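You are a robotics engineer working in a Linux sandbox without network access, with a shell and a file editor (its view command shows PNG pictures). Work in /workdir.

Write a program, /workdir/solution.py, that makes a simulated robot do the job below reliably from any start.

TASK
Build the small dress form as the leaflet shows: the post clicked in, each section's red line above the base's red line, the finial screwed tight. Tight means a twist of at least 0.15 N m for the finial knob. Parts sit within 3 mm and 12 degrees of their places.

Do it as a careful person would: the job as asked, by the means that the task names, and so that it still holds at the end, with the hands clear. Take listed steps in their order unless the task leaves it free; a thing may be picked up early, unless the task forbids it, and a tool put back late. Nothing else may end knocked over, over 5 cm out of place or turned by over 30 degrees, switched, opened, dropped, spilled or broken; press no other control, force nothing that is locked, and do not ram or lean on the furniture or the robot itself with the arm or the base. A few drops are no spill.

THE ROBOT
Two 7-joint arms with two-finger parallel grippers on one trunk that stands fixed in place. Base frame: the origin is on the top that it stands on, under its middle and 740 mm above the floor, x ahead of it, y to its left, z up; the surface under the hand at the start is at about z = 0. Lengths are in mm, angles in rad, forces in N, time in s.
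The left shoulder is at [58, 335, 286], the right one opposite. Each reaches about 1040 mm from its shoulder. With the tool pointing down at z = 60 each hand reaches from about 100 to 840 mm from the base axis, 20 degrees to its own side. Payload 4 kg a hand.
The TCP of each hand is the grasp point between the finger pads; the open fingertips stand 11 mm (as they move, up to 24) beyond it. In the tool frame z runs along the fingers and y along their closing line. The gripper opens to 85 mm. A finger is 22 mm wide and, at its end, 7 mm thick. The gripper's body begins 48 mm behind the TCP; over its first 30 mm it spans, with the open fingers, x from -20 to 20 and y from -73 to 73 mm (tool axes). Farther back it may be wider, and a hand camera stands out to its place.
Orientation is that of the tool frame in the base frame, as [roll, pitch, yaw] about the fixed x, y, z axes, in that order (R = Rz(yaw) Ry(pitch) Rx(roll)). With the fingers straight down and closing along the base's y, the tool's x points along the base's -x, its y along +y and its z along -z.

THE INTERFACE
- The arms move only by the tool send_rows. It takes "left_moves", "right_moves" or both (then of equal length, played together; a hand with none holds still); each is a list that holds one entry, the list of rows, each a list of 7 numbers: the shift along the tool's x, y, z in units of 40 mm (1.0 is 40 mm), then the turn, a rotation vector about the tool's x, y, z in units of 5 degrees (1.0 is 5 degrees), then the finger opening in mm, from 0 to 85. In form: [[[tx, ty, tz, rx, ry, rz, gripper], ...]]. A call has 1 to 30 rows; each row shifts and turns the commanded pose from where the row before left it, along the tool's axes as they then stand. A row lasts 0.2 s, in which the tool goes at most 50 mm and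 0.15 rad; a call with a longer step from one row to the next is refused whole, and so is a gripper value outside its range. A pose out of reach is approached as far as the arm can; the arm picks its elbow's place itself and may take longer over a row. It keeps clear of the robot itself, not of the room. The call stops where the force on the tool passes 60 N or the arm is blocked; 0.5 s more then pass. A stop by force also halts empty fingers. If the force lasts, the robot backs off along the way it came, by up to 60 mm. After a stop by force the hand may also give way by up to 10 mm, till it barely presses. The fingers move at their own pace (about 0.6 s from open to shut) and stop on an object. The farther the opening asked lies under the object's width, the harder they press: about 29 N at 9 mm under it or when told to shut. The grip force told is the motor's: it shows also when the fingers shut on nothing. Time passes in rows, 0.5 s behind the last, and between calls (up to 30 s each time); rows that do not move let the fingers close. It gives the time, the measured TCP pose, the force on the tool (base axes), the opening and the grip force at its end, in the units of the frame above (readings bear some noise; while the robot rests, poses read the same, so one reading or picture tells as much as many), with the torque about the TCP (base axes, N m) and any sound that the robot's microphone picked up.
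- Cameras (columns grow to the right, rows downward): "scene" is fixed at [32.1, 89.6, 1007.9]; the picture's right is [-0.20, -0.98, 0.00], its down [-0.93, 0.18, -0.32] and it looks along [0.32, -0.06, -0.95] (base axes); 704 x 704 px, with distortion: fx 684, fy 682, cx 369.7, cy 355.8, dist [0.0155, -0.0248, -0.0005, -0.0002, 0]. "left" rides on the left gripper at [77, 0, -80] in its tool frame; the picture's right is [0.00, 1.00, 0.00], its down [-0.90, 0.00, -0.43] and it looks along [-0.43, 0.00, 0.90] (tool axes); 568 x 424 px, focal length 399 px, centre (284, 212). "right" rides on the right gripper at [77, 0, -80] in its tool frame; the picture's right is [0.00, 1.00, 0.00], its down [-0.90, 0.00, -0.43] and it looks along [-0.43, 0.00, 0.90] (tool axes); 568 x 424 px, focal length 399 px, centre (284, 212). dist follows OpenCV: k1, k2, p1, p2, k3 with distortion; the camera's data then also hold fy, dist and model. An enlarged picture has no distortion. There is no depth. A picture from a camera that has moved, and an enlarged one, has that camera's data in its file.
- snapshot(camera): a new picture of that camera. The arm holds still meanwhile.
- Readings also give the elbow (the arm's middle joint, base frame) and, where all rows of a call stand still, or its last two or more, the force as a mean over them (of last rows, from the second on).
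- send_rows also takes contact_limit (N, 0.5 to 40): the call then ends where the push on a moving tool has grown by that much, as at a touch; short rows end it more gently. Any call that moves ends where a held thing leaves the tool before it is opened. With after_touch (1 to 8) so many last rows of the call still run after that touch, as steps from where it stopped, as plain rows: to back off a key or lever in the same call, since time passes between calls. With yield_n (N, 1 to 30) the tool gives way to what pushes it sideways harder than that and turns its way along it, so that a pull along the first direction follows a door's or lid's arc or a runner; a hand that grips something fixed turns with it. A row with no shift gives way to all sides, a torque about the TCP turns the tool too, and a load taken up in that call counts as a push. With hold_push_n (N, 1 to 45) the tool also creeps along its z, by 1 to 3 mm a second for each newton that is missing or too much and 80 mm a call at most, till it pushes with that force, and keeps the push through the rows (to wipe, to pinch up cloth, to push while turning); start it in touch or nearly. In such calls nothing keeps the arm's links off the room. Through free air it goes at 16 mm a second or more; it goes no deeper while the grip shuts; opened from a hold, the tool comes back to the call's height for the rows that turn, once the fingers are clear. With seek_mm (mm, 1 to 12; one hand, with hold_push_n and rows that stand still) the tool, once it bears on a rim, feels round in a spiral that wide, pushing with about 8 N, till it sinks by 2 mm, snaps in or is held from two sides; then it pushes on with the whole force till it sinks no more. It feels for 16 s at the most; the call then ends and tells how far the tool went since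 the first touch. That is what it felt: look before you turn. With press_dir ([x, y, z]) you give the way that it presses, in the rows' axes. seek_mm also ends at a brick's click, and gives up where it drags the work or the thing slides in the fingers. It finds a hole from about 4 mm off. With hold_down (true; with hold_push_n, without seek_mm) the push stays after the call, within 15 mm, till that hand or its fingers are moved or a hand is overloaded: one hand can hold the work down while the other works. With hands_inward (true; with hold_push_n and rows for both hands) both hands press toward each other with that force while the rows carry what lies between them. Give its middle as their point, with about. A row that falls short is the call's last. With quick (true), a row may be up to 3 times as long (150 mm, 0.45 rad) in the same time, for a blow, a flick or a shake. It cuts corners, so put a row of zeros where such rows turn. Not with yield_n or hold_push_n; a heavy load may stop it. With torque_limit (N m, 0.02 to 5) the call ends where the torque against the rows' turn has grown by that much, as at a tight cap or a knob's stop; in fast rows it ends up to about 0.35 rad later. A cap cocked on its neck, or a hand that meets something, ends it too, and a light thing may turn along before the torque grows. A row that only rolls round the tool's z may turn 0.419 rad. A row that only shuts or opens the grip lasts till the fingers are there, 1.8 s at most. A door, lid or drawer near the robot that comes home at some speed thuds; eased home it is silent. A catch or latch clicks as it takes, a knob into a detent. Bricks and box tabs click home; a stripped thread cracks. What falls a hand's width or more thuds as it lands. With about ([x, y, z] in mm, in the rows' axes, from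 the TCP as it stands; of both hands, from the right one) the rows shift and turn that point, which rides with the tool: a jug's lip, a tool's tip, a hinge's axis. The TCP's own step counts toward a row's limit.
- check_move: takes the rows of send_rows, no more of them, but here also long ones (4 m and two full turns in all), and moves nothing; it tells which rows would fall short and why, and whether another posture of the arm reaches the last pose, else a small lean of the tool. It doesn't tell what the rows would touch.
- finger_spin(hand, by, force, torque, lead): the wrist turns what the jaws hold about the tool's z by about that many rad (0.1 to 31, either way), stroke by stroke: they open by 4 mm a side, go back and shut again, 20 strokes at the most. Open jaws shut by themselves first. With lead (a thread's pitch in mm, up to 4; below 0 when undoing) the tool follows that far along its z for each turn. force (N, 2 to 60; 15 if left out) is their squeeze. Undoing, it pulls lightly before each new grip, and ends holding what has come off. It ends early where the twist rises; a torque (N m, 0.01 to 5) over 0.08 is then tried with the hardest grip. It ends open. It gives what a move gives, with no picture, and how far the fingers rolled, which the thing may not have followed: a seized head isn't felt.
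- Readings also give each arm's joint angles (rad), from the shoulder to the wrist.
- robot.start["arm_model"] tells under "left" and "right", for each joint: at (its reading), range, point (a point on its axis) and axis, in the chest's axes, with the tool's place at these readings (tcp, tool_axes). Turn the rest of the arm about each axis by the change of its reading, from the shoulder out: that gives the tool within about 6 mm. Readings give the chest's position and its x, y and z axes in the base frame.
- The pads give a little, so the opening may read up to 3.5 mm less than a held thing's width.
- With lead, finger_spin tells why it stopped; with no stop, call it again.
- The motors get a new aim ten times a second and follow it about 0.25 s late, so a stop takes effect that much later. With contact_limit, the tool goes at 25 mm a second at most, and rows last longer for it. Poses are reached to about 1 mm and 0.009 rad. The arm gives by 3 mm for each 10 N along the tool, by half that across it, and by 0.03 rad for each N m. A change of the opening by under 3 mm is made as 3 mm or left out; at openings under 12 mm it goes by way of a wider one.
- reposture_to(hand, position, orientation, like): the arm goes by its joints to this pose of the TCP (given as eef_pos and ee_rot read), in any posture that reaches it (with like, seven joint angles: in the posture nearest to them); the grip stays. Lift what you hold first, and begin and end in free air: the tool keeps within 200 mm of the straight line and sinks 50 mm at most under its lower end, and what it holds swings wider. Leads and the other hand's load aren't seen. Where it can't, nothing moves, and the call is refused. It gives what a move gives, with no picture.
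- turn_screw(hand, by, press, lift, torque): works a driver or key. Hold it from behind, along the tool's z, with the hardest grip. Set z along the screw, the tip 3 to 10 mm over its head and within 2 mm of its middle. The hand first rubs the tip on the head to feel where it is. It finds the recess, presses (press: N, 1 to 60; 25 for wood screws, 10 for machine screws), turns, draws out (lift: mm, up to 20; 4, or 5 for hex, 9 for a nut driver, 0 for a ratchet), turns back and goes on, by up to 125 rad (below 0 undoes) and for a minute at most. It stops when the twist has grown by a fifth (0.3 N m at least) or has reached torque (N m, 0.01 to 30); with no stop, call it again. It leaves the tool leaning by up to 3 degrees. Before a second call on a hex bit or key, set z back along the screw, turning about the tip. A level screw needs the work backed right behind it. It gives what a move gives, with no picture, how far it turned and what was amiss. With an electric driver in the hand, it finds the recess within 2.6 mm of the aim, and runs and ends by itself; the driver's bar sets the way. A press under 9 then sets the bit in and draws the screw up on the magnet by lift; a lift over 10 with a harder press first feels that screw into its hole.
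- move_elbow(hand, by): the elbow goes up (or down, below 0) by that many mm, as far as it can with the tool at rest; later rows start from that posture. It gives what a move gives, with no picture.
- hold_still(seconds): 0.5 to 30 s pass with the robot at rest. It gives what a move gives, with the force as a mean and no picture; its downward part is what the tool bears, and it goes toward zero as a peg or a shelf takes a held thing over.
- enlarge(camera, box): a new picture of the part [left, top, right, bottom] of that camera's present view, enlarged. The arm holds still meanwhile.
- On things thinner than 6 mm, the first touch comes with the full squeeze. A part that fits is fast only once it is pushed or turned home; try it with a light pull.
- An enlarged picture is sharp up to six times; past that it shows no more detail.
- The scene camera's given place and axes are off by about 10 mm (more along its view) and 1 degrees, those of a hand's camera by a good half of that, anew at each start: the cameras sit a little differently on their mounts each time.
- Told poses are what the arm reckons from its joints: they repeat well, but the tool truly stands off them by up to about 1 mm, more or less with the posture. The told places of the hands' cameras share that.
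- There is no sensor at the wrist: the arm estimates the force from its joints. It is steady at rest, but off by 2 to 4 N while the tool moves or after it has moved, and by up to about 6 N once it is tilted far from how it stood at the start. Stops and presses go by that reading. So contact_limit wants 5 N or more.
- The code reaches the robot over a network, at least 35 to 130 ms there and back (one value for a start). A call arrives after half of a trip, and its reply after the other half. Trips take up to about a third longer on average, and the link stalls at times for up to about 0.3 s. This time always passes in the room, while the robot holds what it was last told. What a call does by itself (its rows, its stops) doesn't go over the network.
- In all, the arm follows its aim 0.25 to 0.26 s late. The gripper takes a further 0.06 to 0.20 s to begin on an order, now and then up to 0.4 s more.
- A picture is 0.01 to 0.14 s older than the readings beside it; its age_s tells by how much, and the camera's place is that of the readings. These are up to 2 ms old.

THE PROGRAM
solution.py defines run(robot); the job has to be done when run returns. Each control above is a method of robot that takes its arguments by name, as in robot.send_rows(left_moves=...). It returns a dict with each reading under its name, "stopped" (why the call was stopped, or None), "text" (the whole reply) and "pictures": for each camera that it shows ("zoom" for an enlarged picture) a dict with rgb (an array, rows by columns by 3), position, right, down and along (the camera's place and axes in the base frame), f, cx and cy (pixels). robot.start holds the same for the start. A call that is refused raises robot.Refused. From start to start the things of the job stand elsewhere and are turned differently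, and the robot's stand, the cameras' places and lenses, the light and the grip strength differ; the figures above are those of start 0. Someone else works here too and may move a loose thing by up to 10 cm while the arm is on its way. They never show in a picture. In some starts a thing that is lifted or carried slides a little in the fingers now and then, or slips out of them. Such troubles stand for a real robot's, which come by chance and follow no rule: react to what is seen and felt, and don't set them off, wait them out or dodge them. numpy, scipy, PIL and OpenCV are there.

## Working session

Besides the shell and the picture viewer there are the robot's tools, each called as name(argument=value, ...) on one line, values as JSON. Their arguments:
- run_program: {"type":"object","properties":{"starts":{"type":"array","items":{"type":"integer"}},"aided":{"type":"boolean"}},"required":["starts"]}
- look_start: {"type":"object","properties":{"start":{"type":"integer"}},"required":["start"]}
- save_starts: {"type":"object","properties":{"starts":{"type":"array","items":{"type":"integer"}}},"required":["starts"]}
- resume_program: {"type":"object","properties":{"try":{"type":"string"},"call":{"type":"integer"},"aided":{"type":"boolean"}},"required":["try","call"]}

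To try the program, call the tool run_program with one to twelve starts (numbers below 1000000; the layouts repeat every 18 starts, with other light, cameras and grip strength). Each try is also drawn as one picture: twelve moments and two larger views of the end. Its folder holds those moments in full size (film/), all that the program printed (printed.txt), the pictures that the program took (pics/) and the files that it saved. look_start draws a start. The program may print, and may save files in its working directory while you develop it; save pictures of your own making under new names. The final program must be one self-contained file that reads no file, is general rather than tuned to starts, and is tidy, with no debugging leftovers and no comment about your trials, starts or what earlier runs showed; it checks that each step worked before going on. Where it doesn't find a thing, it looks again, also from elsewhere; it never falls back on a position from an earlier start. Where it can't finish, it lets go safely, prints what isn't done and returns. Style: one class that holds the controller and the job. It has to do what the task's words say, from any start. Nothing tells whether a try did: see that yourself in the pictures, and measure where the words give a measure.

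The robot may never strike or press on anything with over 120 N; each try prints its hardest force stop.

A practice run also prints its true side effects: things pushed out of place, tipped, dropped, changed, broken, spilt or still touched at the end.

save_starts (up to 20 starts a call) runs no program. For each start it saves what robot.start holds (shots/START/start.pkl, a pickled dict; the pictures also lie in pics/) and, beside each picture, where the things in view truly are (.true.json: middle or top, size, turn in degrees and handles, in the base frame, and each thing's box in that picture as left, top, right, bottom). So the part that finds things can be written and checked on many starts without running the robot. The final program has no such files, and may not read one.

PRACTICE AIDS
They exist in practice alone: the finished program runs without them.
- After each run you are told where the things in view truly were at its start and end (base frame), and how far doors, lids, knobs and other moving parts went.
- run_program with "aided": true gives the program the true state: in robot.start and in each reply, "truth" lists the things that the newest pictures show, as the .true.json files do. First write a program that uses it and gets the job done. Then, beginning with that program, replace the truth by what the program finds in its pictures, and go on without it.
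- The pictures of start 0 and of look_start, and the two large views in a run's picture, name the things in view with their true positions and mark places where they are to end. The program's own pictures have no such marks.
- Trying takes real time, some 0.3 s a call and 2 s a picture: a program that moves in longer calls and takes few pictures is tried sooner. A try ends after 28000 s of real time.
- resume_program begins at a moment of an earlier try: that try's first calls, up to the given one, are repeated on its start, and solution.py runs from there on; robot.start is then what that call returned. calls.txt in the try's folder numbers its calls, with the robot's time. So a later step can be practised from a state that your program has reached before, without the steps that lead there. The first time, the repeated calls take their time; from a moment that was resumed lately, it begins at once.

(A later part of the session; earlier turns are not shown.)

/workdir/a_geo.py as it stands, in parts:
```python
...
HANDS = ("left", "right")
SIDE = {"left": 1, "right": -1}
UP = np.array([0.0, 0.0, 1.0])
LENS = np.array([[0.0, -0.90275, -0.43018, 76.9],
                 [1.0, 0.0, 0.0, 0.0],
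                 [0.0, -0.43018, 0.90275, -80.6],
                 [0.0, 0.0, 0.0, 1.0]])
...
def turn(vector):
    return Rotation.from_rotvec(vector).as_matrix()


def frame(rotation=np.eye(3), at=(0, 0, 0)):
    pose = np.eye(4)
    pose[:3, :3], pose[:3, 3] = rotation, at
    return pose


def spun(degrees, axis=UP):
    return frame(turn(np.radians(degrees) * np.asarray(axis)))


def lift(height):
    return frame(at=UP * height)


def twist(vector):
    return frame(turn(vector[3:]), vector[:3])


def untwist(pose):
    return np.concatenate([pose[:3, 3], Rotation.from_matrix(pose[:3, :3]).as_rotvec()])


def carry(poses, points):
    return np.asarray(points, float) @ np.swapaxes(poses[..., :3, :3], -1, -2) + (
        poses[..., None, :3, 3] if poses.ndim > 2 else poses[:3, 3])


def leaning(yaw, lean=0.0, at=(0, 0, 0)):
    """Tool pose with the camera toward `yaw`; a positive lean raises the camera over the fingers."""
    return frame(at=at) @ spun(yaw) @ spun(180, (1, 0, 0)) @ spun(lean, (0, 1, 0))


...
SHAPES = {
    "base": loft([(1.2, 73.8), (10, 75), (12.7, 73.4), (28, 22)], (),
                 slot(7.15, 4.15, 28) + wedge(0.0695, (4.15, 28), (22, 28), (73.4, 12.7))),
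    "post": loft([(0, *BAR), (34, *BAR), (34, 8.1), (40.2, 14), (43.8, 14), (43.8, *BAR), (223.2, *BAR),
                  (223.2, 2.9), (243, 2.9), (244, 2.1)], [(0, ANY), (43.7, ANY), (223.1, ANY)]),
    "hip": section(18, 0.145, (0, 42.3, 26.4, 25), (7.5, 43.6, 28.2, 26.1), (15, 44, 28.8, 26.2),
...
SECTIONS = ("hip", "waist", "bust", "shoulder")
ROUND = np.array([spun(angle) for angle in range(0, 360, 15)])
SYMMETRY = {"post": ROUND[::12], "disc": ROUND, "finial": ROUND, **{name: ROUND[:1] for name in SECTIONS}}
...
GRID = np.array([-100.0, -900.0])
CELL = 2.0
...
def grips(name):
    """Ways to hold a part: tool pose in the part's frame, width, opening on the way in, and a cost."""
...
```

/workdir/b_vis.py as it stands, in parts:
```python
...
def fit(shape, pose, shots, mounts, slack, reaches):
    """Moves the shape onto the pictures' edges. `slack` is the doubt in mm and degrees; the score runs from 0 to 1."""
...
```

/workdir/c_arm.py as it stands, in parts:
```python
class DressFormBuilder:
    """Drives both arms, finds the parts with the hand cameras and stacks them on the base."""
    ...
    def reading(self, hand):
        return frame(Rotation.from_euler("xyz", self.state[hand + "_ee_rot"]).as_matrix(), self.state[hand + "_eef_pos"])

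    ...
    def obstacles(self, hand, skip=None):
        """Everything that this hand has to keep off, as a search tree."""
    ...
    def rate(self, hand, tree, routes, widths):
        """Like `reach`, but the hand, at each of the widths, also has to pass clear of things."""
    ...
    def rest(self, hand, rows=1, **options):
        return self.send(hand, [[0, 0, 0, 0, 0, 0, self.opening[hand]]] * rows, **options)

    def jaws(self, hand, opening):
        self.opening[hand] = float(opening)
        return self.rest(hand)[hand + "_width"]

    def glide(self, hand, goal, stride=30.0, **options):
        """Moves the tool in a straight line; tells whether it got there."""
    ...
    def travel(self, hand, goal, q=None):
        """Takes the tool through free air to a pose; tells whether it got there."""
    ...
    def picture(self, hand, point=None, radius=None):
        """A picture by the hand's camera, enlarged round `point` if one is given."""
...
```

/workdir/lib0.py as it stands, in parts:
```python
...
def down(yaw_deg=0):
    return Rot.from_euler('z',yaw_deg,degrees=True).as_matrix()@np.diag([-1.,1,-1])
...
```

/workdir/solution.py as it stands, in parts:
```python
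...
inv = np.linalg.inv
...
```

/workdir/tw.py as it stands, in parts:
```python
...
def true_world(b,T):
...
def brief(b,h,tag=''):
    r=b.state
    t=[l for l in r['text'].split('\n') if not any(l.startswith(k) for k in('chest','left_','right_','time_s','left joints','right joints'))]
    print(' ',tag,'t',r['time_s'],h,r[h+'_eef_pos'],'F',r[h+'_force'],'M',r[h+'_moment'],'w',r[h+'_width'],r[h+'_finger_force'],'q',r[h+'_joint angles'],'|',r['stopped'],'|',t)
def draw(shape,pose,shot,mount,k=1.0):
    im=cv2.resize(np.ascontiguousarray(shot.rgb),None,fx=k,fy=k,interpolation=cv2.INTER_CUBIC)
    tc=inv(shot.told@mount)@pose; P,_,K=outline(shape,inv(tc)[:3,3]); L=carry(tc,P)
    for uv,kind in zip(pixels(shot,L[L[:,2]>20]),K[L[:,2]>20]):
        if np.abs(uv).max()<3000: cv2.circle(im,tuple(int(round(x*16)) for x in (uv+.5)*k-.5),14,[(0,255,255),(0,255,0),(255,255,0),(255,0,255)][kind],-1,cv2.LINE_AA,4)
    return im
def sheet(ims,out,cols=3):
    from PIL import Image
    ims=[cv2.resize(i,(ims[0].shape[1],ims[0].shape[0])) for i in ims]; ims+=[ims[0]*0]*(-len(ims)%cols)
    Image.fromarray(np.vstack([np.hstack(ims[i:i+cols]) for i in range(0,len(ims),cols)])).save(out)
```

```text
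waist ['y0 L0 0,29', 'y0 L-20 0,29', 'y0 L-20 8,29', 'y0 L-20 16,29', 'y0 L20 0,29', 'y0 L20 -8,29', 'y0 L20 -16,29', 'y0 L-30 0,29', 'y0 L-30 8,29', 'y0 L-30 16,29', 'y0 L-38 0,29', 'y0 L-38 8,29', 'y0 L-38 16,29', 'y0 L-45 0,29', 'y0 L-45 8,29', 'y0 L-45 16,29', 'y0 L45 0,29', 'y0 L45 -8,29', 'y0 L45 -16,29', 'y0 L52 0,29', 'y0 L52 -8,29', 'y0 L52 -16,29', 'y0 L60 0,29', 'y0 L60 -8,29', 'y0 L60 -16,29', 'y180 L0 0,29', 'y180 L-20 0,29', 'y180 L-20 -8,29', 'y180 L-20 -16,29', 'y180 L20 0,29', 'y180 L20 8,29', 'y180 L20 16,29', 'y180 L-30 0,29', 'y180 L-30 -8,29', 'y180 L-30 -16,29', 'y180 L-38 0,29', 'y180 L-38 -8,29', 'y180 L-38 -16,29', 'y180 L-45 0,29', 'y180 L-45 -8,29', 'y180 L-45 -16,29', 'y180 L45 0,29', 'y180 L45 8,29', 'y180 L45 16,29', 'y180 L52 0,29', 'y180 L52 8,29', 'y180 L52 16,29', 'y180 L60 0,29', 'y180 L60 8,29', 'y180 L60 16,29']
bust ['y0 L0 0,29', 'y0 L-20 0,29', 'y0 L-20 8,29', 'y0 L-20 16,29', 'y0 L20 0,29', 'y0 L20 -8,29', 'y0 L20 -16,29', 'y0 L-30 0,29', 'y0 L-30 8,29', 'y0 L-30 16,29', 'y0 L-38 0,29', 'y0 L-38 8,29', 'y0 L-38 16,29', 'y0 L-45 0,29', 'y0 L-45 8,29', 'y0 L-45 16,29', 'y0 L45 0,29', 'y0 L45 -8,29', 'y0 L45 -16,29', 'y0 L52 0,29', 'y0 L52 -8,29', 'y0 L52 -16,29', 'y0 L60 0,29', 'y0 L60 -8,29', 'y0 L60 -16,29', 'y180 L0 0,29', 'y180 L-20 0,29', 'y180 L-20 -8,29', 'y180 L-20 -16,29', 'y180 L20 0,29', 'y180 L20 8,29', 'y180 L20 16,29', 'y180 L-30 0,29', 'y180 L-30 -8,29', 'y180 L-30 -16,29', 'y180 L-38 0,29', 'y180 L-38 -8,29', 'y180 L-38 -16,29', 'y180 L-45 0,29', 'y180 L-45 -8,29', 'y180 L-45 -16,29', 'y180 L45 0,29', 'y180 L45 8,29', 'y180 L45 16,29', 'y180 L52 0,29', 'y180 L52 8,29', 'y180 L52 16,29', 'y180 L60 0,29', 'y180 L60 8,29', 'y180 L60 16,29']
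shoulder ['y0 L0 0,60', 'y30 L-0 -0,60', 'y60 L0 -0,60', 'y90 L0 -0,60', 'y120 L0 -0,60', 'y150 L0 -0,60', 'y180 L0 -0,60', 'y-150 L-0 0,60', 'y-120 L-0 0,60', 'y-90 L0 0,60', 'y-60 L-0 0,60', 'y-30 L0 0,60']
disc ['y0 L0 0,26']
finial ['y0 L0 0,36', 'y0 L-45 13,34', 'y0 L-35 10,36', 'y0 L35 -10,36', 'y0 L45 -13,34', 'y0 L55 -15,31', 'y0 L65 -16,29']
0 [397.  10.] 89.0
    post ['l inf y90 L-75 0,83 n0', 'r 0.9 y90 L-45 0,89 n12']
    hip ['l 0.9 y0 L-45 0,29 n13', 'r 1.0 y180 L-45 0,29 n11']
    waist ['l 1.0 y0 L-45 0,29 n16', 'r 0.9 y180 L-45 0,29 n14']
    bust ['l 0.7 y180 L45 0,29 n32', 'r 0.7 y0 L45 0,29 n29']
    shoulder ['l 0.4 y180 L0 -0,60 n12', 'r 0.4 y0 L0 0,60 n12']
    disc ['l 0.5 y0 L0 0,26 n1', 'r 0.5 y0 L0 0,26 n1']
    finial ['l 0.2 y0 L0 0,36 n7', 'r 0.2 y0 L0 0,36 n7']
8.807027816772461
1 [320. -50.] -94.0
    post ['l inf y90 L-75 0,83 n0', 'r 1.5 y90 L-35 0,91 n4']
    hip ['l 1.3 y180 L-45 0,29 n11', 'r 1.7 y180 L-45 0,29 n9']
    waist ['l 1.3 y180 L-45 0,29 n14', 'r 1.8 y180 L-45 0,29 n14']
    bust ['l 0.8 y0 L45 0,29 n29', 'r 1.3 y180 L-38 0,29 n33']
    shoulder ['l 0.4 y0 L0 0,60 n12', 'r 0.3 y180 L0 -0,60 n12']
    disc ['l 0.5 y0 L0 0,26 n1', 'r 0.5 y0 L0 0,26 n1']
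    finial ['l 0.2 y0 L0 0,36 n7', 'r 0.1 y0 L0 0,36 n7']
7.0311737060546875
2 [392. -39.] 100.0
    post ['l 5.4 y90 L85 -0,81 n1', 'r 1.8 y90 L-35 0,91 n6']
    hip ['l 1.3 y0 L-45 0,29 n10', 'r 0.8 y180 L-45 0,29 n20']
    waist ['l 1.2 y0 L-45 0,29 n13', 'r 0.9 y180 L-45 0,29 n26']
    bust ['l 0.9 y180 L45 0,29 n26', 'r 0.7 y0 L45 0,29 n42']
    shoulder ['l 0.4 y180 L0 -0,60 n12', 'r 0.3 y0 L0 0,60 n12']
    disc ['l 0.5 y0 L0 0,26 n1', 'r 0.5 y0 L0 0,26 n1']
    finial ['l 0.2 y0 L0 0,36 n7', 'r 0.1 y0 L0 0,36 n7']
7.884999513626099
3 [221. -95.] 166.0
    post ['l inf y90 L-75 0,83 n0', 'r 1.4 y90 L-45 0,89 n8']
    hip ['l 1.6 y180 L-45 0,29 n7', 'r 0.8 y180 L-45 0,29 n7']
    waist ['l 1.7 y180 L-45 0,29 n9', 'r 0.9 y180 L-45 0,29 n9']
    bust ['l 1.2 y0 L-30 8,29 n26', 'r 0.6 y0 L45 0,29 n26']
    shoulder ['l 0.3 y0 L0 0,60 n12', 'r 0.3 y0 L0 0,60 n12']
    disc ['l 0.5 y0 L0 0,26 n1', 'r 0.5 y0 L0 0,26 n1']
    finial ['l 0.2 y0 L0 0,36 n7', 'r 0.2 y0 L0 0,36 n7']
6.139499187469482
4 [356. -33.] -102.0
    post ['l inf y90 L-75 0,83 n0', 'r 1.5 y90 L-45 0,169 n8']
    hip ['l 0.9 y180 L-45 0,29 n14', 'r 2.8 y180 L-38 -8,29 n5']
    waist ['l 1.0 y180 L-45 0,29 n17', 'r 2.3 y0 L-45 0,29 n9']
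    bust ['l 0.7 y0 L45 0,29 n34', 'r 1.4 y0 L-38 0,29 n27']
    shoulder ['l 0.4 y0 L0 0,60 n12', 'r 0.4 y180 L0 -0,60 n12']
    disc ['l 0.5 y0 L0 0,26 n1', 'r 0.5 y0 L0 0,26 n1']
    finial ['l 0.2 y0 L0 0,36 n7', 'r 0.1 y0 L0 0,36 n7']
7.47753381729126
5 [198. -42.] -164.0
    post ['l inf y90 L-75 0,83 n0', 'r 1.5 y90 L-35 0,91 n5']
    hip ['l 0.8 y180 L-45 0,29 n16', 'r 0.9 y180 L-45 0,29 n8']
    waist ['l 0.9 y180 L-45 0,29 n23', 'r 1.0 y180 L-45 0,29 n14']
    bust ['l 0.6 y0 L45 0,29 n43', 'r 0.7 y0 L45 0,29 n42']
    shoulder ['l 0.4 y0 L0 0,60 n12', 'r 0.3 y0 L0 0,60 n12']
    disc ['l 0.5 y0 L0 0,26 n1', 'r 0.5 y0 L0 0,26 n1']
    finial ['l 0.2 y0 L0 0,36 n7', 'r 0.2 y0 L0 0,36 n7']
7.762993812561035
6 [370.  59.] -98.0
    post ['l inf y90 L-75 0,83 n0', 'r 0.7 y90 L-45 0,89 n16']
    hip ['l 0.9 y180 L-45 0,29 n20', 'r 1.4 y0 L-45 0,29 n10']
    waist ['l 1.0 y180 L-45 0,29 n26', 'r 1.2 y0 L-45 0,29 n13']
    bust ['l 0.7 y0 L45 0,29 n44', 'r 0.9 y180 L45 0,29 n26']
    shoulder ['l 0.4 y0 L0 0,60 n12', 'r 0.4 y180 L0 -0,60 n12']
    disc ['l 0.5 y0 L0 0,26 n1', 'r 0.5 y0 L0 0,26 n1']
    finial ['l 0.1 y0 L0 0,36 n7', 'r 0.2 y0 L0 0,36 n7']
7.983741044998169
7 [319.   8.] -97.0
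    post ['l inf y90 L-75 0,83 n0', 'r 1.6 y90 L-45 0,169 n6']
    hip ['l 1.4 y180 L-45 0,29 n16', 'r 3.0 y0 L-38 8,29 n4']
    waist ['l 1.3 y180 L-45 0,29 n21', 'r 2.5 y0 L-38 8,29 n8']
    bust ['l 0.9 y0 L45 0,29 n39', 'r 1.4 y0 L-38 0,29 n25']
    shoulder ['l 0.4 y0 L0 0,60 n12', 'r 0.4 y180 L0 -0,60 n12']
    disc ['l 0.5 y0 L0 0,26 n1', 'r 0.5 y0 L0 0,26 n1']
    finial ['l 0.2 y0 L0 0,36 n7', 'r 0.2 y0 L0 0,36 n7']
8.574560642242432
8 [215.  55.] 165.0
    post ['l 6.0 y90 L85 -0,81 n1', 'r 4.0 y90 L-35 0,171 n1']
    hip ['l 1.0 y180 L-45 0,29 n7', 'r 0.8 y180 L-45 0,29 n13']
    waist ['l 1.1 y180 L-45 0,29 n11', 'r 0.9 y180 L-45 0,29 n17']
    bust ['l 0.8 y0 L45 0,29 n31', 'r 0.6 y0 L45 0,29 n37']
    shoulder ['l 0.3 y0 L0 0,60 n12', 'r 0.3 y0 L0 0,60 n12']
    disc ['l 0.4 y0 L0 0,26 n1', 'r 0.5 y0 L0 0,26 n1']
    finial ['l 0.2 y0 L0 0,36 n7', 'r 0.2 y0 L0 0,36 n7']
9.708637952804565
9 [317. -36.] 66.0
    post ['l inf y90 L-75 0,83 n0', 'r 0.7 y90 L-45 0,89 n13']
    hip ['l 0.9 y0 L-45 0,29 n18', 'r 4.0 y0 L-30 16,29 n1']
    waist ['l 0.9 y180 L60 0,29 n24', 'r 4.0 y0 L-30 16,29 n2']
    bust ['l 0.7 y180 L45 0,29 n42', 'r 1.7 y0 L-20 16,29 n15']
    shoulder ['l 0.4 y180 L0 -0,60 n12', 'r 0.4 y0 L0 0,60 n12']
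    disc ['l 0.5 y0 L0 0,26 n1', 'r 0.5 y0 L0 0,26 n1']
    finial ['l 0.2 y0 L0 0,36 n7', 'r 0.1 y0 L0 0,36 n7']
8.511703968048096
10 [405. -90.] -94.0
    post ['l inf y90 L-75 0,83 n0', 'r 1.8 y90 L-45 0,89 n16']
    hip ['l 0.9 y180 L-45 0,29 n10', 'r 1.0 y0 L-45 0,29 n18']
    waist ['l 0.9 y0 L60 0,29 n13', 'r 1.1 y0 L-45 0,29 n23']
    bust ['l 0.7 y0 L45 0,29 n26', 'r 0.7 y180 L45 0,29 n41']
    shoulder ['l 0.4 y0 L0 0,60 n12', 'r 0.3 y180 L0 -0,60 n12']
    disc ['l 0.5 y0 L0 0,26 n1', 'r 0.5 y0 L0 0,26 n1']
    finial ['l 0.2 y0 L0 0,36 n7', 'r 0.2 y0 L0 0,36 n7']
8.067646503448486
11 [351. -42.] -11.0
    post ['l 5.4 y90 L85 -0,81 n1', 'r 2.0 y90 L-35 0,91 n5']
    hip ['l 1.0 y180 L-45 0,29 n9', 'r 0.9 y180 L-45 0,29 n9']
    waist ['l 1.0 y180 L-45 0,29 n12', 'r 0.9 y180 L-45 0,29 n13']
    bust ['l 0.8 y180 L-45 0,29 n29', 'r 0.8 y180 L-45 0,29 n31']
    shoulder ['l 0.3 y180 L0 -0,60 n12', 'r 0.3 y180 L0 -0,60 n12']
    disc ['l 0.5 y0 L0 0,26 n1', 'r 0.5 y0 L0 0,26 n1']
    finial ['l 0.2 y0 L0 0,36 n7', 'r 0.1 y0 L0 0,36 n7']
8.266035079956055
12 [310. -34.] 12.0
    post ['l inf y90 L-75 0,83 n0', 'r 1.3 y90 L-45 0,89 n17']
    hip ['l 0.8 y180 L-45 0,29 n14', 'r 2.2 y0 L-38 8,29 n7']
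    waist ['l 0.9 y180 L-45 0,29 n18', 'r 2.2 y180 L-45 0,29 n12']
    bust ['l 0.8 y180 L-45 0,29 n36', 'r 1.4 y0 L-30 8,29 n33']
    shoulder ['l 0.3 y180 L0 -0,60 n12', 'r 0.2 y180 L0 -0,60 n12']
    disc ['l 0.5 y0 L0 0,26 n1', 'r 0.4 y0 L0 0,26 n1']
    finial ['l 0.2 y0 L0 0,36 n7', 'r 0.1 y0 L0 0,36 n7']
7.581907749176025
13 [255.  12.] -104.0
    post ['l 7.4 y90 L85 -0,161 n1', 'r 2.2 y90 L-35 0,171 n3']
    hip ['l 1.3 y0 L-45 0,29 n18', 'r 4.1 y180 L-30 -16,29 n1']
    waist ['l 1.4 y0 L-45 0,29 n25', 'r 4.1 y180 L-30 -16,29 n2']
    bust ['l 1.1 y0 L-38 0,29 n41', 'r 1.7 y180 L-20 -16,29 n15']
    shoulder ['l 0.4 y0 L0 0,60 n12', 'r 0.4 y180 L0 -0,60 n12']
    disc ['l 0.5 y0 L0 0,26 n1', 'r 0.5 y0 L0 0,26 n1']
    finial ['l 0.2 y0 L0 0,36 n7', 'r 0.2 y0 L0 0,36 n7']
7.704519987106323
14 [ 353. -133.] -17.0
    post ['l inf y90 L-75 0,83 n0', 'r 0.9 y90 L-45 0,89 n7']
    hip ['l 0.8 y180 L-45 0,29 n9', 'r 1.1 y0 L-45 0,29 n15']
    waist ['l 0.9 y180 L-45 0,29 n13', 'r 1.1 y0 L-45 0,29 n20']
    bust ['l 0.8 y180 L-45 0,29 n26', 'r 0.8 y180 L45 0,29 n38']
    shoulder ['l 0.3 y180 L0 -0,60 n12', 'r 0.2 y180 L0 -0,60 n12']
    disc ['l 0.5 y0 L0 0,26 n1', 'r 0.4 y0 L0 0,26 n1']
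    finial ['l 0.2 y0 L0 0,36 n7', 'r 0.1 y0 L0 0,36 n7']
7.8181312084198
15 [342. -41.] -89.0
    post ['l inf y90 L-75 0,83 n0', 'r 2.0 y90 L-45 0,169 n8']
    hip ['l 1.4 y180 L-45 0,29 n11', 'r 1.6 y0 L-45 0,29 n17']
    waist ['l 1.3 y180 L-45 0,29 n14', 'r 1.6 y0 L-45 0,29 n22']
    bust ['l 0.9 y0 L45 0,29 n29', 'r 1.1 y180 L45 0,29 n39']
    shoulder ['l 0.4 y0 L0 0,60 n12', 'r 0.3 y180 L0 -0,60 n12']
    disc ['l 0.5 y0 L0 0,26 n1', 'r 0.5 y0 L0 0,26 n1']
    finial ['l 0.2 y0 L0 0,36 n7', 'r 0.1 y0 L0 0,36 n7']
8.23575234413147
16 [366. -93.] -6.0
    post ['l inf y90 L-75 0,83 n0', 'r 1.9 y90 L-45 0,169 n16']
    hip ['l 0.8 y180 L-45 0,29 n10', 'r 1.8 y180 L-45 0,29 n14']
    waist ['l 0.9 y180 L-45 0,29 n13', 'r 1.7 y180 L-45 0,29 n17']
    bust ['l 0.8 y180 L-45 0,29 n28', 'r 1.2 y0 L-38 0,29 n34']
    shoulder ['l 0.3 y180 L0 -0,60 n12', 'r 0.3 y180 L0 -0,60 n12']
    disc ['l 0.5 y0 L0 0,26 n1', 'r 0.4 y0 L0 0,26 n1']
    finial ['l 0.2 y0 L0 0,36 n7', 'r 0.1 y0 L0 0,36 n7']
7.403297662734985
17 [279. -25.] -91.0
    post ['l inf y90 L-75 0,83 n0', 'r 1.3 y90 L-45 0,89 n4']
    hip ['l 2.9 y0 L-38 8,29 n6', 'r 1.9 y180 L-45 0,29 n7']
    waist ['l 2.3 y180 L-45 0,29 n10', 'r 2.0 y180 L-45 0,29 n9']
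    bust ['l 1.5 y180 L-38 0,29 n29', 'r 1.3 y180 L-30 -8,29 n27']
    shoulder ['l 0.4 y0 L0 0,60 n12', 'r 0.4 y180 L0 -0,60 n12']
    disc ['l 0.5 y0 L0 0,26 n1', 'r 0.5 y0 L0 0,26 n1']
    finial ['l 0.2 y0 L0 0,36 n7', 'r 0.1 y0 L0 0,36 n7']
9.092632293701172
```

```bash
cd /workdir && cat > d_job.py <<'E'

    # Looking

    def view(self, point, yaw, lean, distance):
        """The tool pose from which the camera looks at a point."""
        tool = leaning(yaw, lean)
        camera = tool @ LENS
        return frame(tool[:3, :3], point - camera[:3, 2] * distance - camera[:3, 3])

    def go_to_any(self, hand, goals, costs=0.0):
        """Travels to the easiest of some poses."""
        cost, q = self.rate(hand, self.obstacles(hand), np.array(goals)[:, None], [self.state[hand + "_width"]])
        cost = cost + costs
        return any(self.travel(hand, goals[i], q[i]) for i in np.argsort(cost)[:3] if np.isfinite(cost[i]))

    def park(self, hand):
        if abs(self.aim[hand][1, 3]) < 440 or self.aim[hand][2, 3] < 400:
            self.go_to_any(hand, [leaning(-yaw * SIDE[hand], 0, (250, 470 * SIDE[hand], 430)) for yaw in (0, 60, 120)])

    def calibrate(self, hand):
        """Finds how the camera sits on the hand, from views of the base all round."""
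        shape, middle, views = SHAPES["base"], self.poses["base"][:3, 3] + 20 * UP, []
        for yaw, lean, distance in ((150, 25, 400), (150, 0, 270), (90, 0, 270), (30, 0, 270), (-30, 0, 270), (-60, -20, 300)):
            goals = [self.view(middle, -SIDE[hand] * (yaw + more), lean, distance) for more in (0, -20, 20)]
            if self.go_to_any(hand, goals, np.array([0, 0.5, 0.5])):
                shot = self.picture(hand, middle, 100)
                pose, score = fit(shape, self.poses["base"], [shot], self.mounts, (15, 15, 15, 2, 2, 5), (16, 10, 6, 3, 2, 1.2, 1))
                self.log("calibrate", shape, pose, shot, score)
                if score > 0.45:
                    views.append((shot.told, inv(shot.told @ self.mounts[hand]) @ pose @ lift(20)))

        def misses(x):
            base = inv(frame(turn(UP * x[8]) @ self.poses["base"][:3, :3], (x[6], x[7], 20)))
            gaps = np.array([untwist(base @ told @ twist(x[:6]) @ seen) for told, seen in views])
            return np.concatenate([(gaps * [1, 1, 0.5, 50, 50, 100]).ravel(), x[:6] * np.repeat([0.05, 25], 3)])

        answer = least_squares(misses, [0] * 6 + [*middle[:2], 0], loss="soft_l1", f_scale=0.5)
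        print(hand, answer.x[:3], answer.x[3:6] * 1000, answer.x[6:], np.abs(answer.fun[:-6]).reshape(-1, 6).max(0), len(views))
        self.mounts[hand] = twist(answer.x[:6])
        self.poses["base"] = frame(turn(UP * answer.x[8]) @ self.poses["base"][:3, :3], (*answer.x[6:8], 0))

    def close_up(self, hand, name, pose):
        shape = SHAPES[name]
        if name == "post":
            return self.picture(hand)
        return self.picture(hand, carry(pose, UP * shape.height / 2), 1.25 * shape.radii.max() + 10)

    def measure(self, name, pose, shots, doubt):
        """Fits a part's pose to pictures, starting `doubt` mm or so from it."""
        tilt = 1.5 * doubt if name != "post" else 0.5 * doubt
        slack = (doubt, doubt, doubt, tilt, tilt, 1e-3 if name in ("disc", "finial") else 1.5 * doubt)
        reaches = [reach for reach in (12, 8, 5, 3, 2, 1.5, 1, 1) if reach <= 2 * doubt]
        pose, score = fit(SHAPES[name], pose, shots, self.mounts, slack, reaches)
        self.log(name, SHAPES[name], pose, shots[-1], score)
        return pose, score

    # Planning

    def seat(self, name):
        """Where a part sits in the finished form."""
        stack = [*SECTIONS, "disc", "finial"]
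        height = 0 if name == "post" else 43.8 + sum(SHAPES[below].height for below in stack[:stack.index(name)])
        return self.poses["base"] @ lift(SOCKET_FLOOR + height)

    def entry(self, name):
        """How far over its seat a part is clear of what it goes into or onto."""
        top = 28 if name == "post" else SOCKET_FLOOR + SHAPES["post"].height
        return top - self.seat(name)[2, 3]

    def rate_grips(self, hand, name, choice, places, rise, taking):
        """Cost and posture for each grip at each place, to take the part up there or to put it down."""
        routes = np.array([[lift(rise) @ tool, lift(rise / 2) @ tool, tool, tool @ lift(-BACK_OFF)]
                           for grip in choice for tool in places @ grip.pose])
        cost, q = self.rate(hand, self.obstacles(hand, name), routes[:, ::-1] if taking else routes,
                            (choice[0].width, choice[0].gape))
        return cost.reshape(len(choice), -1), q.reshape(len(choice), -1, 7)

    def free_spots(self, name):
        """Flat, free places near a part where it can be stood."""
        radius = SHAPES[name].radii.max()
        size = int(2 * (radius + 10) / CELL)
        flat = ndimage.maximum_filter(self.floor, size) == ndimage.minimum_filter(self.floor, size)
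        cells = np.argwhere(flat[::8, ::8]) * 8
        spots = np.column_stack([cells * CELL + GRID, self.floor[tuple(cells.T)]])
        spots = spots[(np.abs(spots[:, :2] - (340, 0)) < (200, 520)).all(1)]
        spots = spots[self.obstacles("left", name).query(spots + 20 * UP)[0] > radius + 35]
        chosen = []
        for spot in spots[np.argsort(norm(spots - self.poses[name][:3, 3], axis=1))]:
            if all(norm(spot - other) > 75 for other in chosen):
                chosen.append(spot)
        return np.array(chosen[:14])

    def plan(self, name, shunned):
        """The next leg for a part: hand, grip, and the place to stand it for a new grip (None: onto the form)."""
        choice, turns = grips(name), SYMMETRY[name]
        take, put, legs = {}, {}, []
        extra = np.array([grip.cost for grip in choice])
        for hand in HANDS:
            take[hand] = self.rate_grips(hand, name, choice, self.poses[name] @ turns, 60, True)[0].min(1) + extra
            take[hand] += [3 * shunned.count((hand, i)) for i in range(len(choice))]
            put[hand] = self.rate_grips(hand, name, choice, self.seat(name) @ turns, self.entry(name) + 25, False)[0].min(1)
            if name == "finial":
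                put[hand][1:] = np.inf
            legs += [(cost, hand, i, None) for i, cost in enumerate(take[hand] + put[hand])]
        least, last_hand, last = min((cost + extra[i], hand, i) for hand in HANDS for i, cost in enumerate(put[hand]))
        if name != "post" and min(leg[0] for leg in legs) > least + 3:
            spots = self.free_spots(name)
            places = np.array([frame(at=spot) @ yaw for spot in spots for yaw in ROUND[::2]])
            again = self.rate_grips(last_hand, name, [choice[last]], places, 60, True)[0].reshape(len(spots), -1)
            if len(turns) > 1:
                again[:] = again.min(1, keepdims=True)
            again = (again + norm(spots - self.poses[name][:3, 3], axis=1)[:, None] / 400).ravel() + least + 1.5
            good = np.argsort(again)[:24]
            for hand in HANDS:
                first = [i for i in np.argsort(take[hand])[:4] if np.isfinite(take[hand][i])]
                if first:
                    costs = self.rate_grips(hand, name, [choice[i] for i in first], places[good], 60, False)[0] + again[good]
                    legs += [(take[hand][i] + row.min(), hand, i, places[good[row.argmin()]]) for i, row in zip(first, costs)]
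        cost, *leg = min(legs, key=lambda leg: leg[0])
        print("plan", name, round(cost, 2), round(least, 2), leg[0], desc(choice[leg[1]]), None if leg[2] is None else leg[2][:3, 3])
        return leg if np.isfinite(cost) else None

    # Handling

    def take(self, hand, name, grip):
        """Picks a part up, looking at it again on the way in."""
        (cost,), (q,) = self.rate_grips(hand, name, [grip], self.poses[name] @ SYMMETRY[name], 60, True)
        tool = SYMMETRY[name][cost.argmin()] @ grip.pose
        self.jaws(hand, grip.gape)
        if not self.travel(hand, self.poses[name] @ tool @ lift(-BACK_OFF), q[cost.argmin()]):
            return False
        shots = []
        for back, doubt in ((30, 4), (0, 2), (0, 1.5)):
            shots.append(self.close_up(hand, name, self.poses[name]))
            self.poses[name], score = self.measure(name, self.poses[name], shots[-2:], doubt)
            self.glide(hand, self.poses[name] @ tool @ lift(-back), 5, contact_limit=10)
        brief(self, hand, "at")
        width = self.jaws(hand, 0)
        brief(self, hand, "shut")
        self.held = SimpleNamespace(hand=hand, name=name, grip=grip, width=width, pose=inv(self.aim[hand]) @ self.poses.pop(name))
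        self.held.pose[1, 3] -= carry(self.held.pose @ grip.pose, (0, 0, 0))[1]
        self.glide(hand, lift(60) @ self.aim[hand], 12)
        brief(self, hand, "up")
        return self.check_hold(3)

    def check_hold(self, doubt):
        """Measures how the held part sits in the fingers; tells whether it is still there."""
        held = self.held
        shot = self.close_up(held.hand, held.name, self.aim[held.hand] @ held.pose)
        pose, score = self.measure(held.name, self.aim[held.hand] @ held.pose, [shot], doubt)
        print("   in hand moved", untwist(inv(self.aim[held.hand] @ held.pose) @ pose) * [1, 1, 1, 57, 57, 57])
        held.pose = inv(self.aim[held.hand]) @ pose
        return score > 0.4

    def bring(self, places, rise):
        """Carries the held part to `rise` over the easiest of the places, and tells which that is."""
        held = self.held
        grip = SimpleNamespace(**{**vars(held.grip), "pose": inv(held.pose)})
        (cost,), (q,) = self.rate_grips(held.hand, held.name, [held.grip], places, rise, False)
        for i in np.argsort(cost)[:3]:
            if np.isfinite(cost[i]) and self.travel(held.hand, lift(rise) @ places[i] @ grip.pose, q[i]):
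                return places[i]
        return None

    def steer(self, pose, stride=10.0, **options):
        """Moves the held part straight to a pose."""
        return self.glide(self.held.hand, pose @ inv(self.held.pose), stride, **options)

    def press(self, force, rows=3, **options):
        """Pushes the held part straight down."""
        hand = self.held.hand
        reply = self.rest(hand, rows, hold_push_n=force, press_dir=(-self.aim[hand][2, :3]).tolist(), **options)
        self.aim[hand] = self.reading(hand)
        brief(self, hand, "press")
        return reply

    def release(self):
        held, self.held = self.held, None
        self.poses[held.name] = self.aim[held.hand] @ held.pose
        self.jaws(held.hand, held.grip.gape)
        self.glide(held.hand, self.aim[held.hand] @ lift(-BACK_OFF), 12)

    def stand(self, place):
        """Stands the held part on the table or a board."""
        hand = self.held.hand
        self.bring(place[None], 60)
        self.check_hold(2)
        self.steer(lift(5) @ place, 5, contact_limit=10)
        self.steer(lift(-5) @ place, 0.8, contact_limit=5)
        brief(self, hand, "stood")
        self.release()

    def click_post(self):
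        hand, entry = self.held.hand, self.entry("post")
        seat = self.bring(self.seat("post") @ SYMMETRY["post"], entry + 40)
        turned = inv(self.poses["base"]) @ seat
        for over in (15, 3):
            self.check_hold(2)
            shot = self.picture(hand, self.poses["base"][:3, 3] + 20 * UP, 85)
            base, score = fit(SHAPES["base"], self.poses["base"], [shot], self.mounts, (3, 3, 0.3, 0.1, 0.1, 1), (3, 2, 1.5, 1))
            self.log("base", SHAPES["base"], base, shot, score)
            print(untwist(inv(self.poses["base"]) @ base))
            self.steer(lift(entry + over) @ base @ turned, 5, contact_limit=10)
        self.picture(hand, self.poses["base"][:3, 3] + 28 * UP, 30)
        brief(self, hand, "over")
        self.press(15, seek_mm=4)
        print((self.aim[hand] @ self.held.pose)[:3, 3])
        self.press(30)
        print((self.aim[hand] @ self.held.pose)[:3, 3])
        self.picture(hand, self.poses["base"][:3, 3] + 28 * UP, 30)
        self.release()
        shot = self.picture(hand)
        print(self.measure("post", self.poses["post"], [shot], 3))
E
sed -i 's/^GRID_SHAPE = .*/&\nSOCKET_FLOOR = 4.0\nBACK_OFF = 70.0/' a_geo.py
cat >> tw.py <<'E'
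def desc(g):
    p=g.pose; yaw=np.degrees(np.arctan2(p[0,1],-p[1,1])); R=(spun(-yaw)@p); return f'y{yaw:.0f} L{np.degrees(np.arctan2(R[0,2],-R[2,2])):.0f} {p[0,3]:.0f},{p[2,3]:.0f}'
LOG=[]
def _log(s,tag,shape,pose,shot,score):
    im=draw(shape,pose,shot,s.mounts[shot.hand]); cv2.putText(im,f'{len(LOG)} {tag} {score:.2f}',(5,22),0,.7,(255,255,0),2); LOG.append(im)
    print('   fit',len(LOG)-1,tag,round(score,2),carry(pose,UP*shape.height/2),'tilt',np.degrees(np.arccos(np.clip(pose[2,2],-1,1))).round(1),'yaw',np.degrees(np.arctan2(pose[1,0],pose[0,0])).round(1))
DressFormBuilder.log=_log
def flush():
    for i in range(0,len(LOG),16): sheet([cv2.resize(x,(426,318),interpolation=cv2.INTER_AREA) for x in LOG[i:i+16]],f'log{i//16}.png',4)
def save(b,f='state.pkl'): pickle.dump({k:v for k,v in vars(b).items() if k not in('robot','state','links','chest')},open(f,'wb'))
E
cat > e3.py <<'E'
def run(robot):
    b=DressFormBuilder(robot); T={t['name']:t for t in robot.start['truth']}
    try:
        for h in HANDS: b.glide(h,lift(max(0,420-b.aim[h][2,3]))@b.aim[h])
        import json,glob
        true_world(b,T)
        for h in HANDS: b.park(h); brief(b,h,'park')
        for h in HANDS: b.calibrate(h); b.park(h)
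        h,i,place=b.plan('post',[])
        print(b.take(h,'post',grips('post')[i])); b.click_post(); b.park(h); save(b)
    finally: flush()
E
cat > mk.sh <<'E'
cat a_geo.py b_vis.py c_arm.py d_job.py tw.py "$@" > solution.py
E
sh mk.sh e3.py
```

```text
(no output)
```

run_program(starts=[0], aided=true)

```text
start 0: the program ran to its end; ended at 126 s after 71 calls; force stops 0; side effects: none; picture: runs/009_start0/film.png
truly, at the start (base frame, mm): dress form base middle [397.0, 10.0, 14.0], turned 89.0 degrees; hip section middle [248.0, 357.0, 31.0], turned 27.0 degrees; waist section middle [417.0, 219.0, 32.0], turned -106.0 degrees; bust section middle [292.0, 233.0, 30.0], turned 61.0 degrees; shoulder section middle [490.0, 341.0, 30.0], turned 113.0 degrees; neck disc middle [276.0, -205.0, 14.0], turned 70.0 degrees; form post middle [407.0, -278.0, 27.0], turned -1.0 degrees; finial knob middle [332.0, -269.0, 22.0], turned 151.0 degrees; torso parts board middle [363.0, 288.0, 5.0], turned -91.0 degrees; dress form leaflet middle [608.0, -21.0, 133.0], turned -87.0 degrees; blue sample shorts middle [350.0, 543.0, 31.0], its own corners (two of the hem, then the upper outer ends) [[308.0, 503.0, 1.0], [435.0, 531.0, 2.0], [400.0, 580.0, 2.0], [264.0, 590.0, 1.0]], the middle of its top edge [353.0, 651.0, 4.0], 23% lying open; post parts board middle [362.0, -277.0, 14.0], turned -91.0 degrees
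truly, at the end (base frame, mm): dress form base middle [397.0, 10.0, 14.0], turned 89.0 degrees; hip section middle [248.0, 357.0, 31.0], turned 27.0 degrees; waist section middle [417.0, 219.0, 32.0], turned -106.0 degrees; bust section middle [292.0, 233.0, 30.0], turned 61.0 degrees; shoulder section middle [490.0, 341.0, 30.0], turned 113.0 degrees; neck disc middle [276.0, -205.0, 14.0], turned 70.0 degrees; form post middle [397.0, 10.0, 132.0], turned 89.0 degrees; finial knob middle [333.0, -267.0, 22.0], turned 80.0 degrees; blue sample shorts middle [350.0, 543.0, 31.0], its own corners (two of the hem, then the upper outer ends) [[308.0, 503.0, 1.0], [435.0, 531.0, 2.0], [400.0, 580.0, 2.0], [264.0, 590.0, 1.0]], the middle of its top edge [353.0, 651.0, 4.0], 23% lying open
.5 yaw 88.7
right [1.01 1.85 8.66] [-7.06  2.64 -5.36] [397.12   8.11   0.01] [0.17 0.65 0.28 0.41 0.2  0.34] 6
plan post 0.82 0.33 right y90 L-45 0,89 None
   fit 12 post 0.6 [ 407.89 -282.11   32.79] tilt 89.0 yaw -0.9
   fit 13 post 0.58 [ 407.94 -281.7    32.67] tilt 88.8 yaw -1.0
   fit 14 post 0.59 [ 408.1  -281.08   31.96] tilt 88.7 yaw -1.0
  at t 86.4 right [407.5, -248.0, 40.9] F [1.3, -1.2, 1.2] M [-0.01, -0.11, -0.1] w 40.5 0.1 q [-0.269, 0.815, 0.14, 2.145, 2.009, -0.923, -0.155] | None | []
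  shut t 87.6 right [407.4, -248.1, 40.9] F [1.0, -1.7, 0.7] M [0.05, -0.11, -0.21] w 14.1 28.8 q [-0.265, 0.817, 0.141, 2.14, 2.018, -0.927, -0.161] | None | []
  up t 89.1 right [407.2, -248.3, 100.5] F [1.0, 1.7, -1.8] M [0.07, -0.15, -0.01] w 14.1 28.7 q [-0.239, 0.656, 0.18, 2.136, 2.129, -1.016, -0.328] | None | []
   fit 15 post 0.64 [ 408.03 -279.05   86.3 ] tilt 89.9 yaw -0.6
   in hand moved [ 0.18 -2.75 -2.55  1.45  0.06 -0.7 ]
True
   fit 16 post 0.52 [400.9    6.57 187.37] tilt 1.4 yaw 88.4
   in hand moved [ 0.18 -0.05 -2.7   1.36 -0.3  -0.19]
   fit 17 base 0.59 [398.3    7.58  14.  ] tilt 0.0 yaw 88.9
[-0.51 -1.19  0.    0.    0.   -0.  ]
   fit 18 post 0.61 [399.64   7.5  164.05] tilt 0.9 yaw 88.1
   in hand moved [-0.08 -0.33 -0.37  0.48  0.09 -0.78]
   fit 19 base 0.36 [398.2    7.67  14.1 ] tilt 0.0 yaw 88.9
[-0.43 -1.09  0.1  -0.    0.    0.  ]
  over t 102.4 right [379.8, 8.9, 125.1] F [1.2, 1.5, -0.8] M [-0.26, 0.28, -0.21] w 14.1 28.8 q [1.23, 0.628, -0.112, 2.183, 1.548, 0.871, 0.452] | None | []
  press t 112.8 right [383.5, 8.2, 103.3] F [0.9, 3.2, 2.7] M [-0.33, 0.04, -0.45] w 14.1 29.3 q [1.246, 0.714, -0.105, 2.182, 1.611, 0.913, 0.312] | stopped in row 3 (right hand): it sank and bears again, or is held from two sides; the commanded pose is now the measured one | ['the right tool went since the first touch: [3.4, -0.4, -17.8]', 'stopped in row 3 (right hand): it sank and bears again, or is held from two sides; the commanded pose is now the measured one']
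[404.67   9.26  10.06]
  press t 114.0 right [382.5, 9.1, 97.7] F [-3.4, 0.1, 18.5] M [-0.42, -0.23, -0.28] w 14.1 28.7 q [1.26, 0.742, -0.103, 2.18, 1.621, 0.934, 0.279] | None | ['heard: snap']
[405.05   9.73   4.78]
   fit 20 post 0.49 [401.31   7.8  129.52] tilt 2.1 yaw 87.8
(array([[  0.04,  -1.  ,  -0.04, 405.72],
       [  1.  ,   0.04,   0.  ,   7.7 ],
       [  0.  ,  -0.04,   1.  ,   7.6 ],
       [  0.  ,   0.  ,   0.  ,   1.  ]]), np.float64(0.48672757178079923))
```

```bash
cd /workdir && cut -c1-300 runs/009_start0/printed.txt | head -20; ls runs/009_start0 runs/009_start0/pics | head -80; cat runs/009_start0/calls.txt | cut -c1-150 | tail -50
```

```text
  park t 6.3 left [250.0, 469.9, 430.4] F [-0.9, 2.1, -2.0] M [-0.26, -0.09, -0.1] w 85.1 0.0 q [-0.232, -0.202, 0.305, 1.634, 0.058, 1.7, 2.637] | None | []
  park t 10.3 right [249.5, -470.5, 429.8] F [1.0, -1.4, 0.5] M [0.22, 0.26, 0.08] w 85.1 0.1 q [-0.154, -0.208, 0.365, 1.635, 0.068, 1.702, 1.564] | None | []
   fit 0 calibrate 0.75 [401.79   9.53  21.12] tilt 0.7 yaw 89.1
   fit 1 calibrate 0.74 [399.17   7.44  23.07] tilt 0.9 yaw 88.9
   fit 2 calibrate 0.7 [400.45   9.71  22.98] tilt 0.5 yaw 89.1
   fit 3 calibrate 0.76 [399.2   12.11  22.89] tilt 0.5 yaw 89.1
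   fit 4 calibrate 0.76 [396.6   12.35  22.77] tilt 0.4 yaw 88.9
   fit 5 calibrate 0.66 [396.55  14.77  22.71] tilt 0.4 yaw 88.6
left [ 2.41 -2.54  8.11] [ 3.25  1.29 11.57] [397.52  10.05  -0.01] [0.43 0.53 0.52 0.49 0.16 0.4 ] 6
   fit 6 calibrate 0.78 [391.36   8.89  22.31] tilt 0.5 yaw 88.5
   fit 7 calibrate 0.76 [390.49  10.13  20.32] tilt 0.1 yaw 88.7
   fit 8 calibrate 0.67 [395.37  15.13  20.41] tilt 0.2 yaw 88.4
   fit 9 calibrate 0.77 [402.5   13.01  20.38] tilt 0.2 yaw 88.3
   fit 10 calibrate 0.74 [404.09   6.11  20.37] tilt 0.1 yaw 88.6
   fit 11 calibrate 0.68 [403.17   1.17  17.87] tilt 0.5 yaw 88.7
right [1.01 1.85 8.66] [-7.06  2.64 -5.36] [397.12   8.11   0.01] [0.17 0.65 0.28 0.41 0.2  0.34] 6
plan post 0.82 0.33 right y90 L-45 0,89 None
   fit 12 post 0.6 [ 407.89 -282.11   32.79] tilt 89.0 yaw -0.9
   fit 13 post 0.58 [ 407.94 -281.7    32.67] tilt 88.8 yaw -1.0
   fit 14 post 0.59 [ 408.1  -281.08   31.96] tilt 88.7 yaw -1.0
runs/009_start0:
calls.txt
film
film.png
log0.png
log1.png
pics
printed.txt
solution.py
state.pkl

runs/009_start0/pics:
000_left.json
000_left.png
000_right.json
000_right.png
000_scene.json
000_scene.png
010_zoom.json
010_zoom.png
013_zoom.json
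013_zoom.png
015_zoom.json
015_zoom.png
018_zoom.json
018_zoom.png
020_zoom.json
020_zoom.png
023_zoom.json
023_zoom.png
029_zoom.json
029_zoom.png
032_zoom.json
032_zoom.png
034_zoom.json
034_zoom.png
037_zoom.json
037_zoom.png
039_zoom.json
039_zoom.png
042_zoom.json
042_zoom.png
054_right.json
054_right.png
057_right.json
057_right.png
059_right.json
059_right.png
064_right.json
064_right.png
071_right.json
071_right.png
072_zoom.json
072_zoom.png
075_right.json
075_right.png
076_zoom.json
076_zoom.png
078_zoom.json
078_zoom.png
082_zoom.json
082_zoom.png
085_right.json
085_right.png
21 40.4 s reposture_to
22 42.5 s reposture_to
23 42.6 s enlarge
24 45.1 s reposture_to
25 45.1 s enlarge
26 48.6 s reposture_to
27 48.7 s enlarge
28 52.3 s reposture_to
29 52.4 s enlarge
30 55.8 s reposture_to
31 55.9 s enlarge
32 58.0 s reposture_to
33 58.0 s enlarge
34 61.5 s reposture_to
35 64.8 s reposture_to
36 68.7 s send_rows
37 72.0 s reposture_to
38 74.6 s reposture_to
39 77.6 s reposture_to
40 80.5 s reposture_to
41 81.5 s reposture_to
42 81.6 s snapshot
43 83.6 s send_rows
44 83.6 s snapshot
45 85.5 s send_rows
46 85.6 s snapshot
47 86.4 s send_rows
48 87.6 s send_rows
49 89.1 s send_rows
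50 89.2 s snapshot
51 91.3 s reposture_to
52 94.9 s reposture_to
53 97.1 s reposture_to
54 99.3 s reposture_to
55 99.3 s snapshot
56 99.5 s enlarge
57 101.1 s send_rows
58 101.1 s snapshot
59 101.2 s enlarge
60 102.4 s send_rows
61 102.5 s enlarge
62 112.8 s send_rows
63 114.0 s send_rows
64 114.0 s enlarge
65 116.0 s send_rows
66 117.8 s send_rows
67 117.8 s snapshot
68 121.4 s reposture_to
69 123.8 s reposture_to
70 126.2 s reposture_to
```

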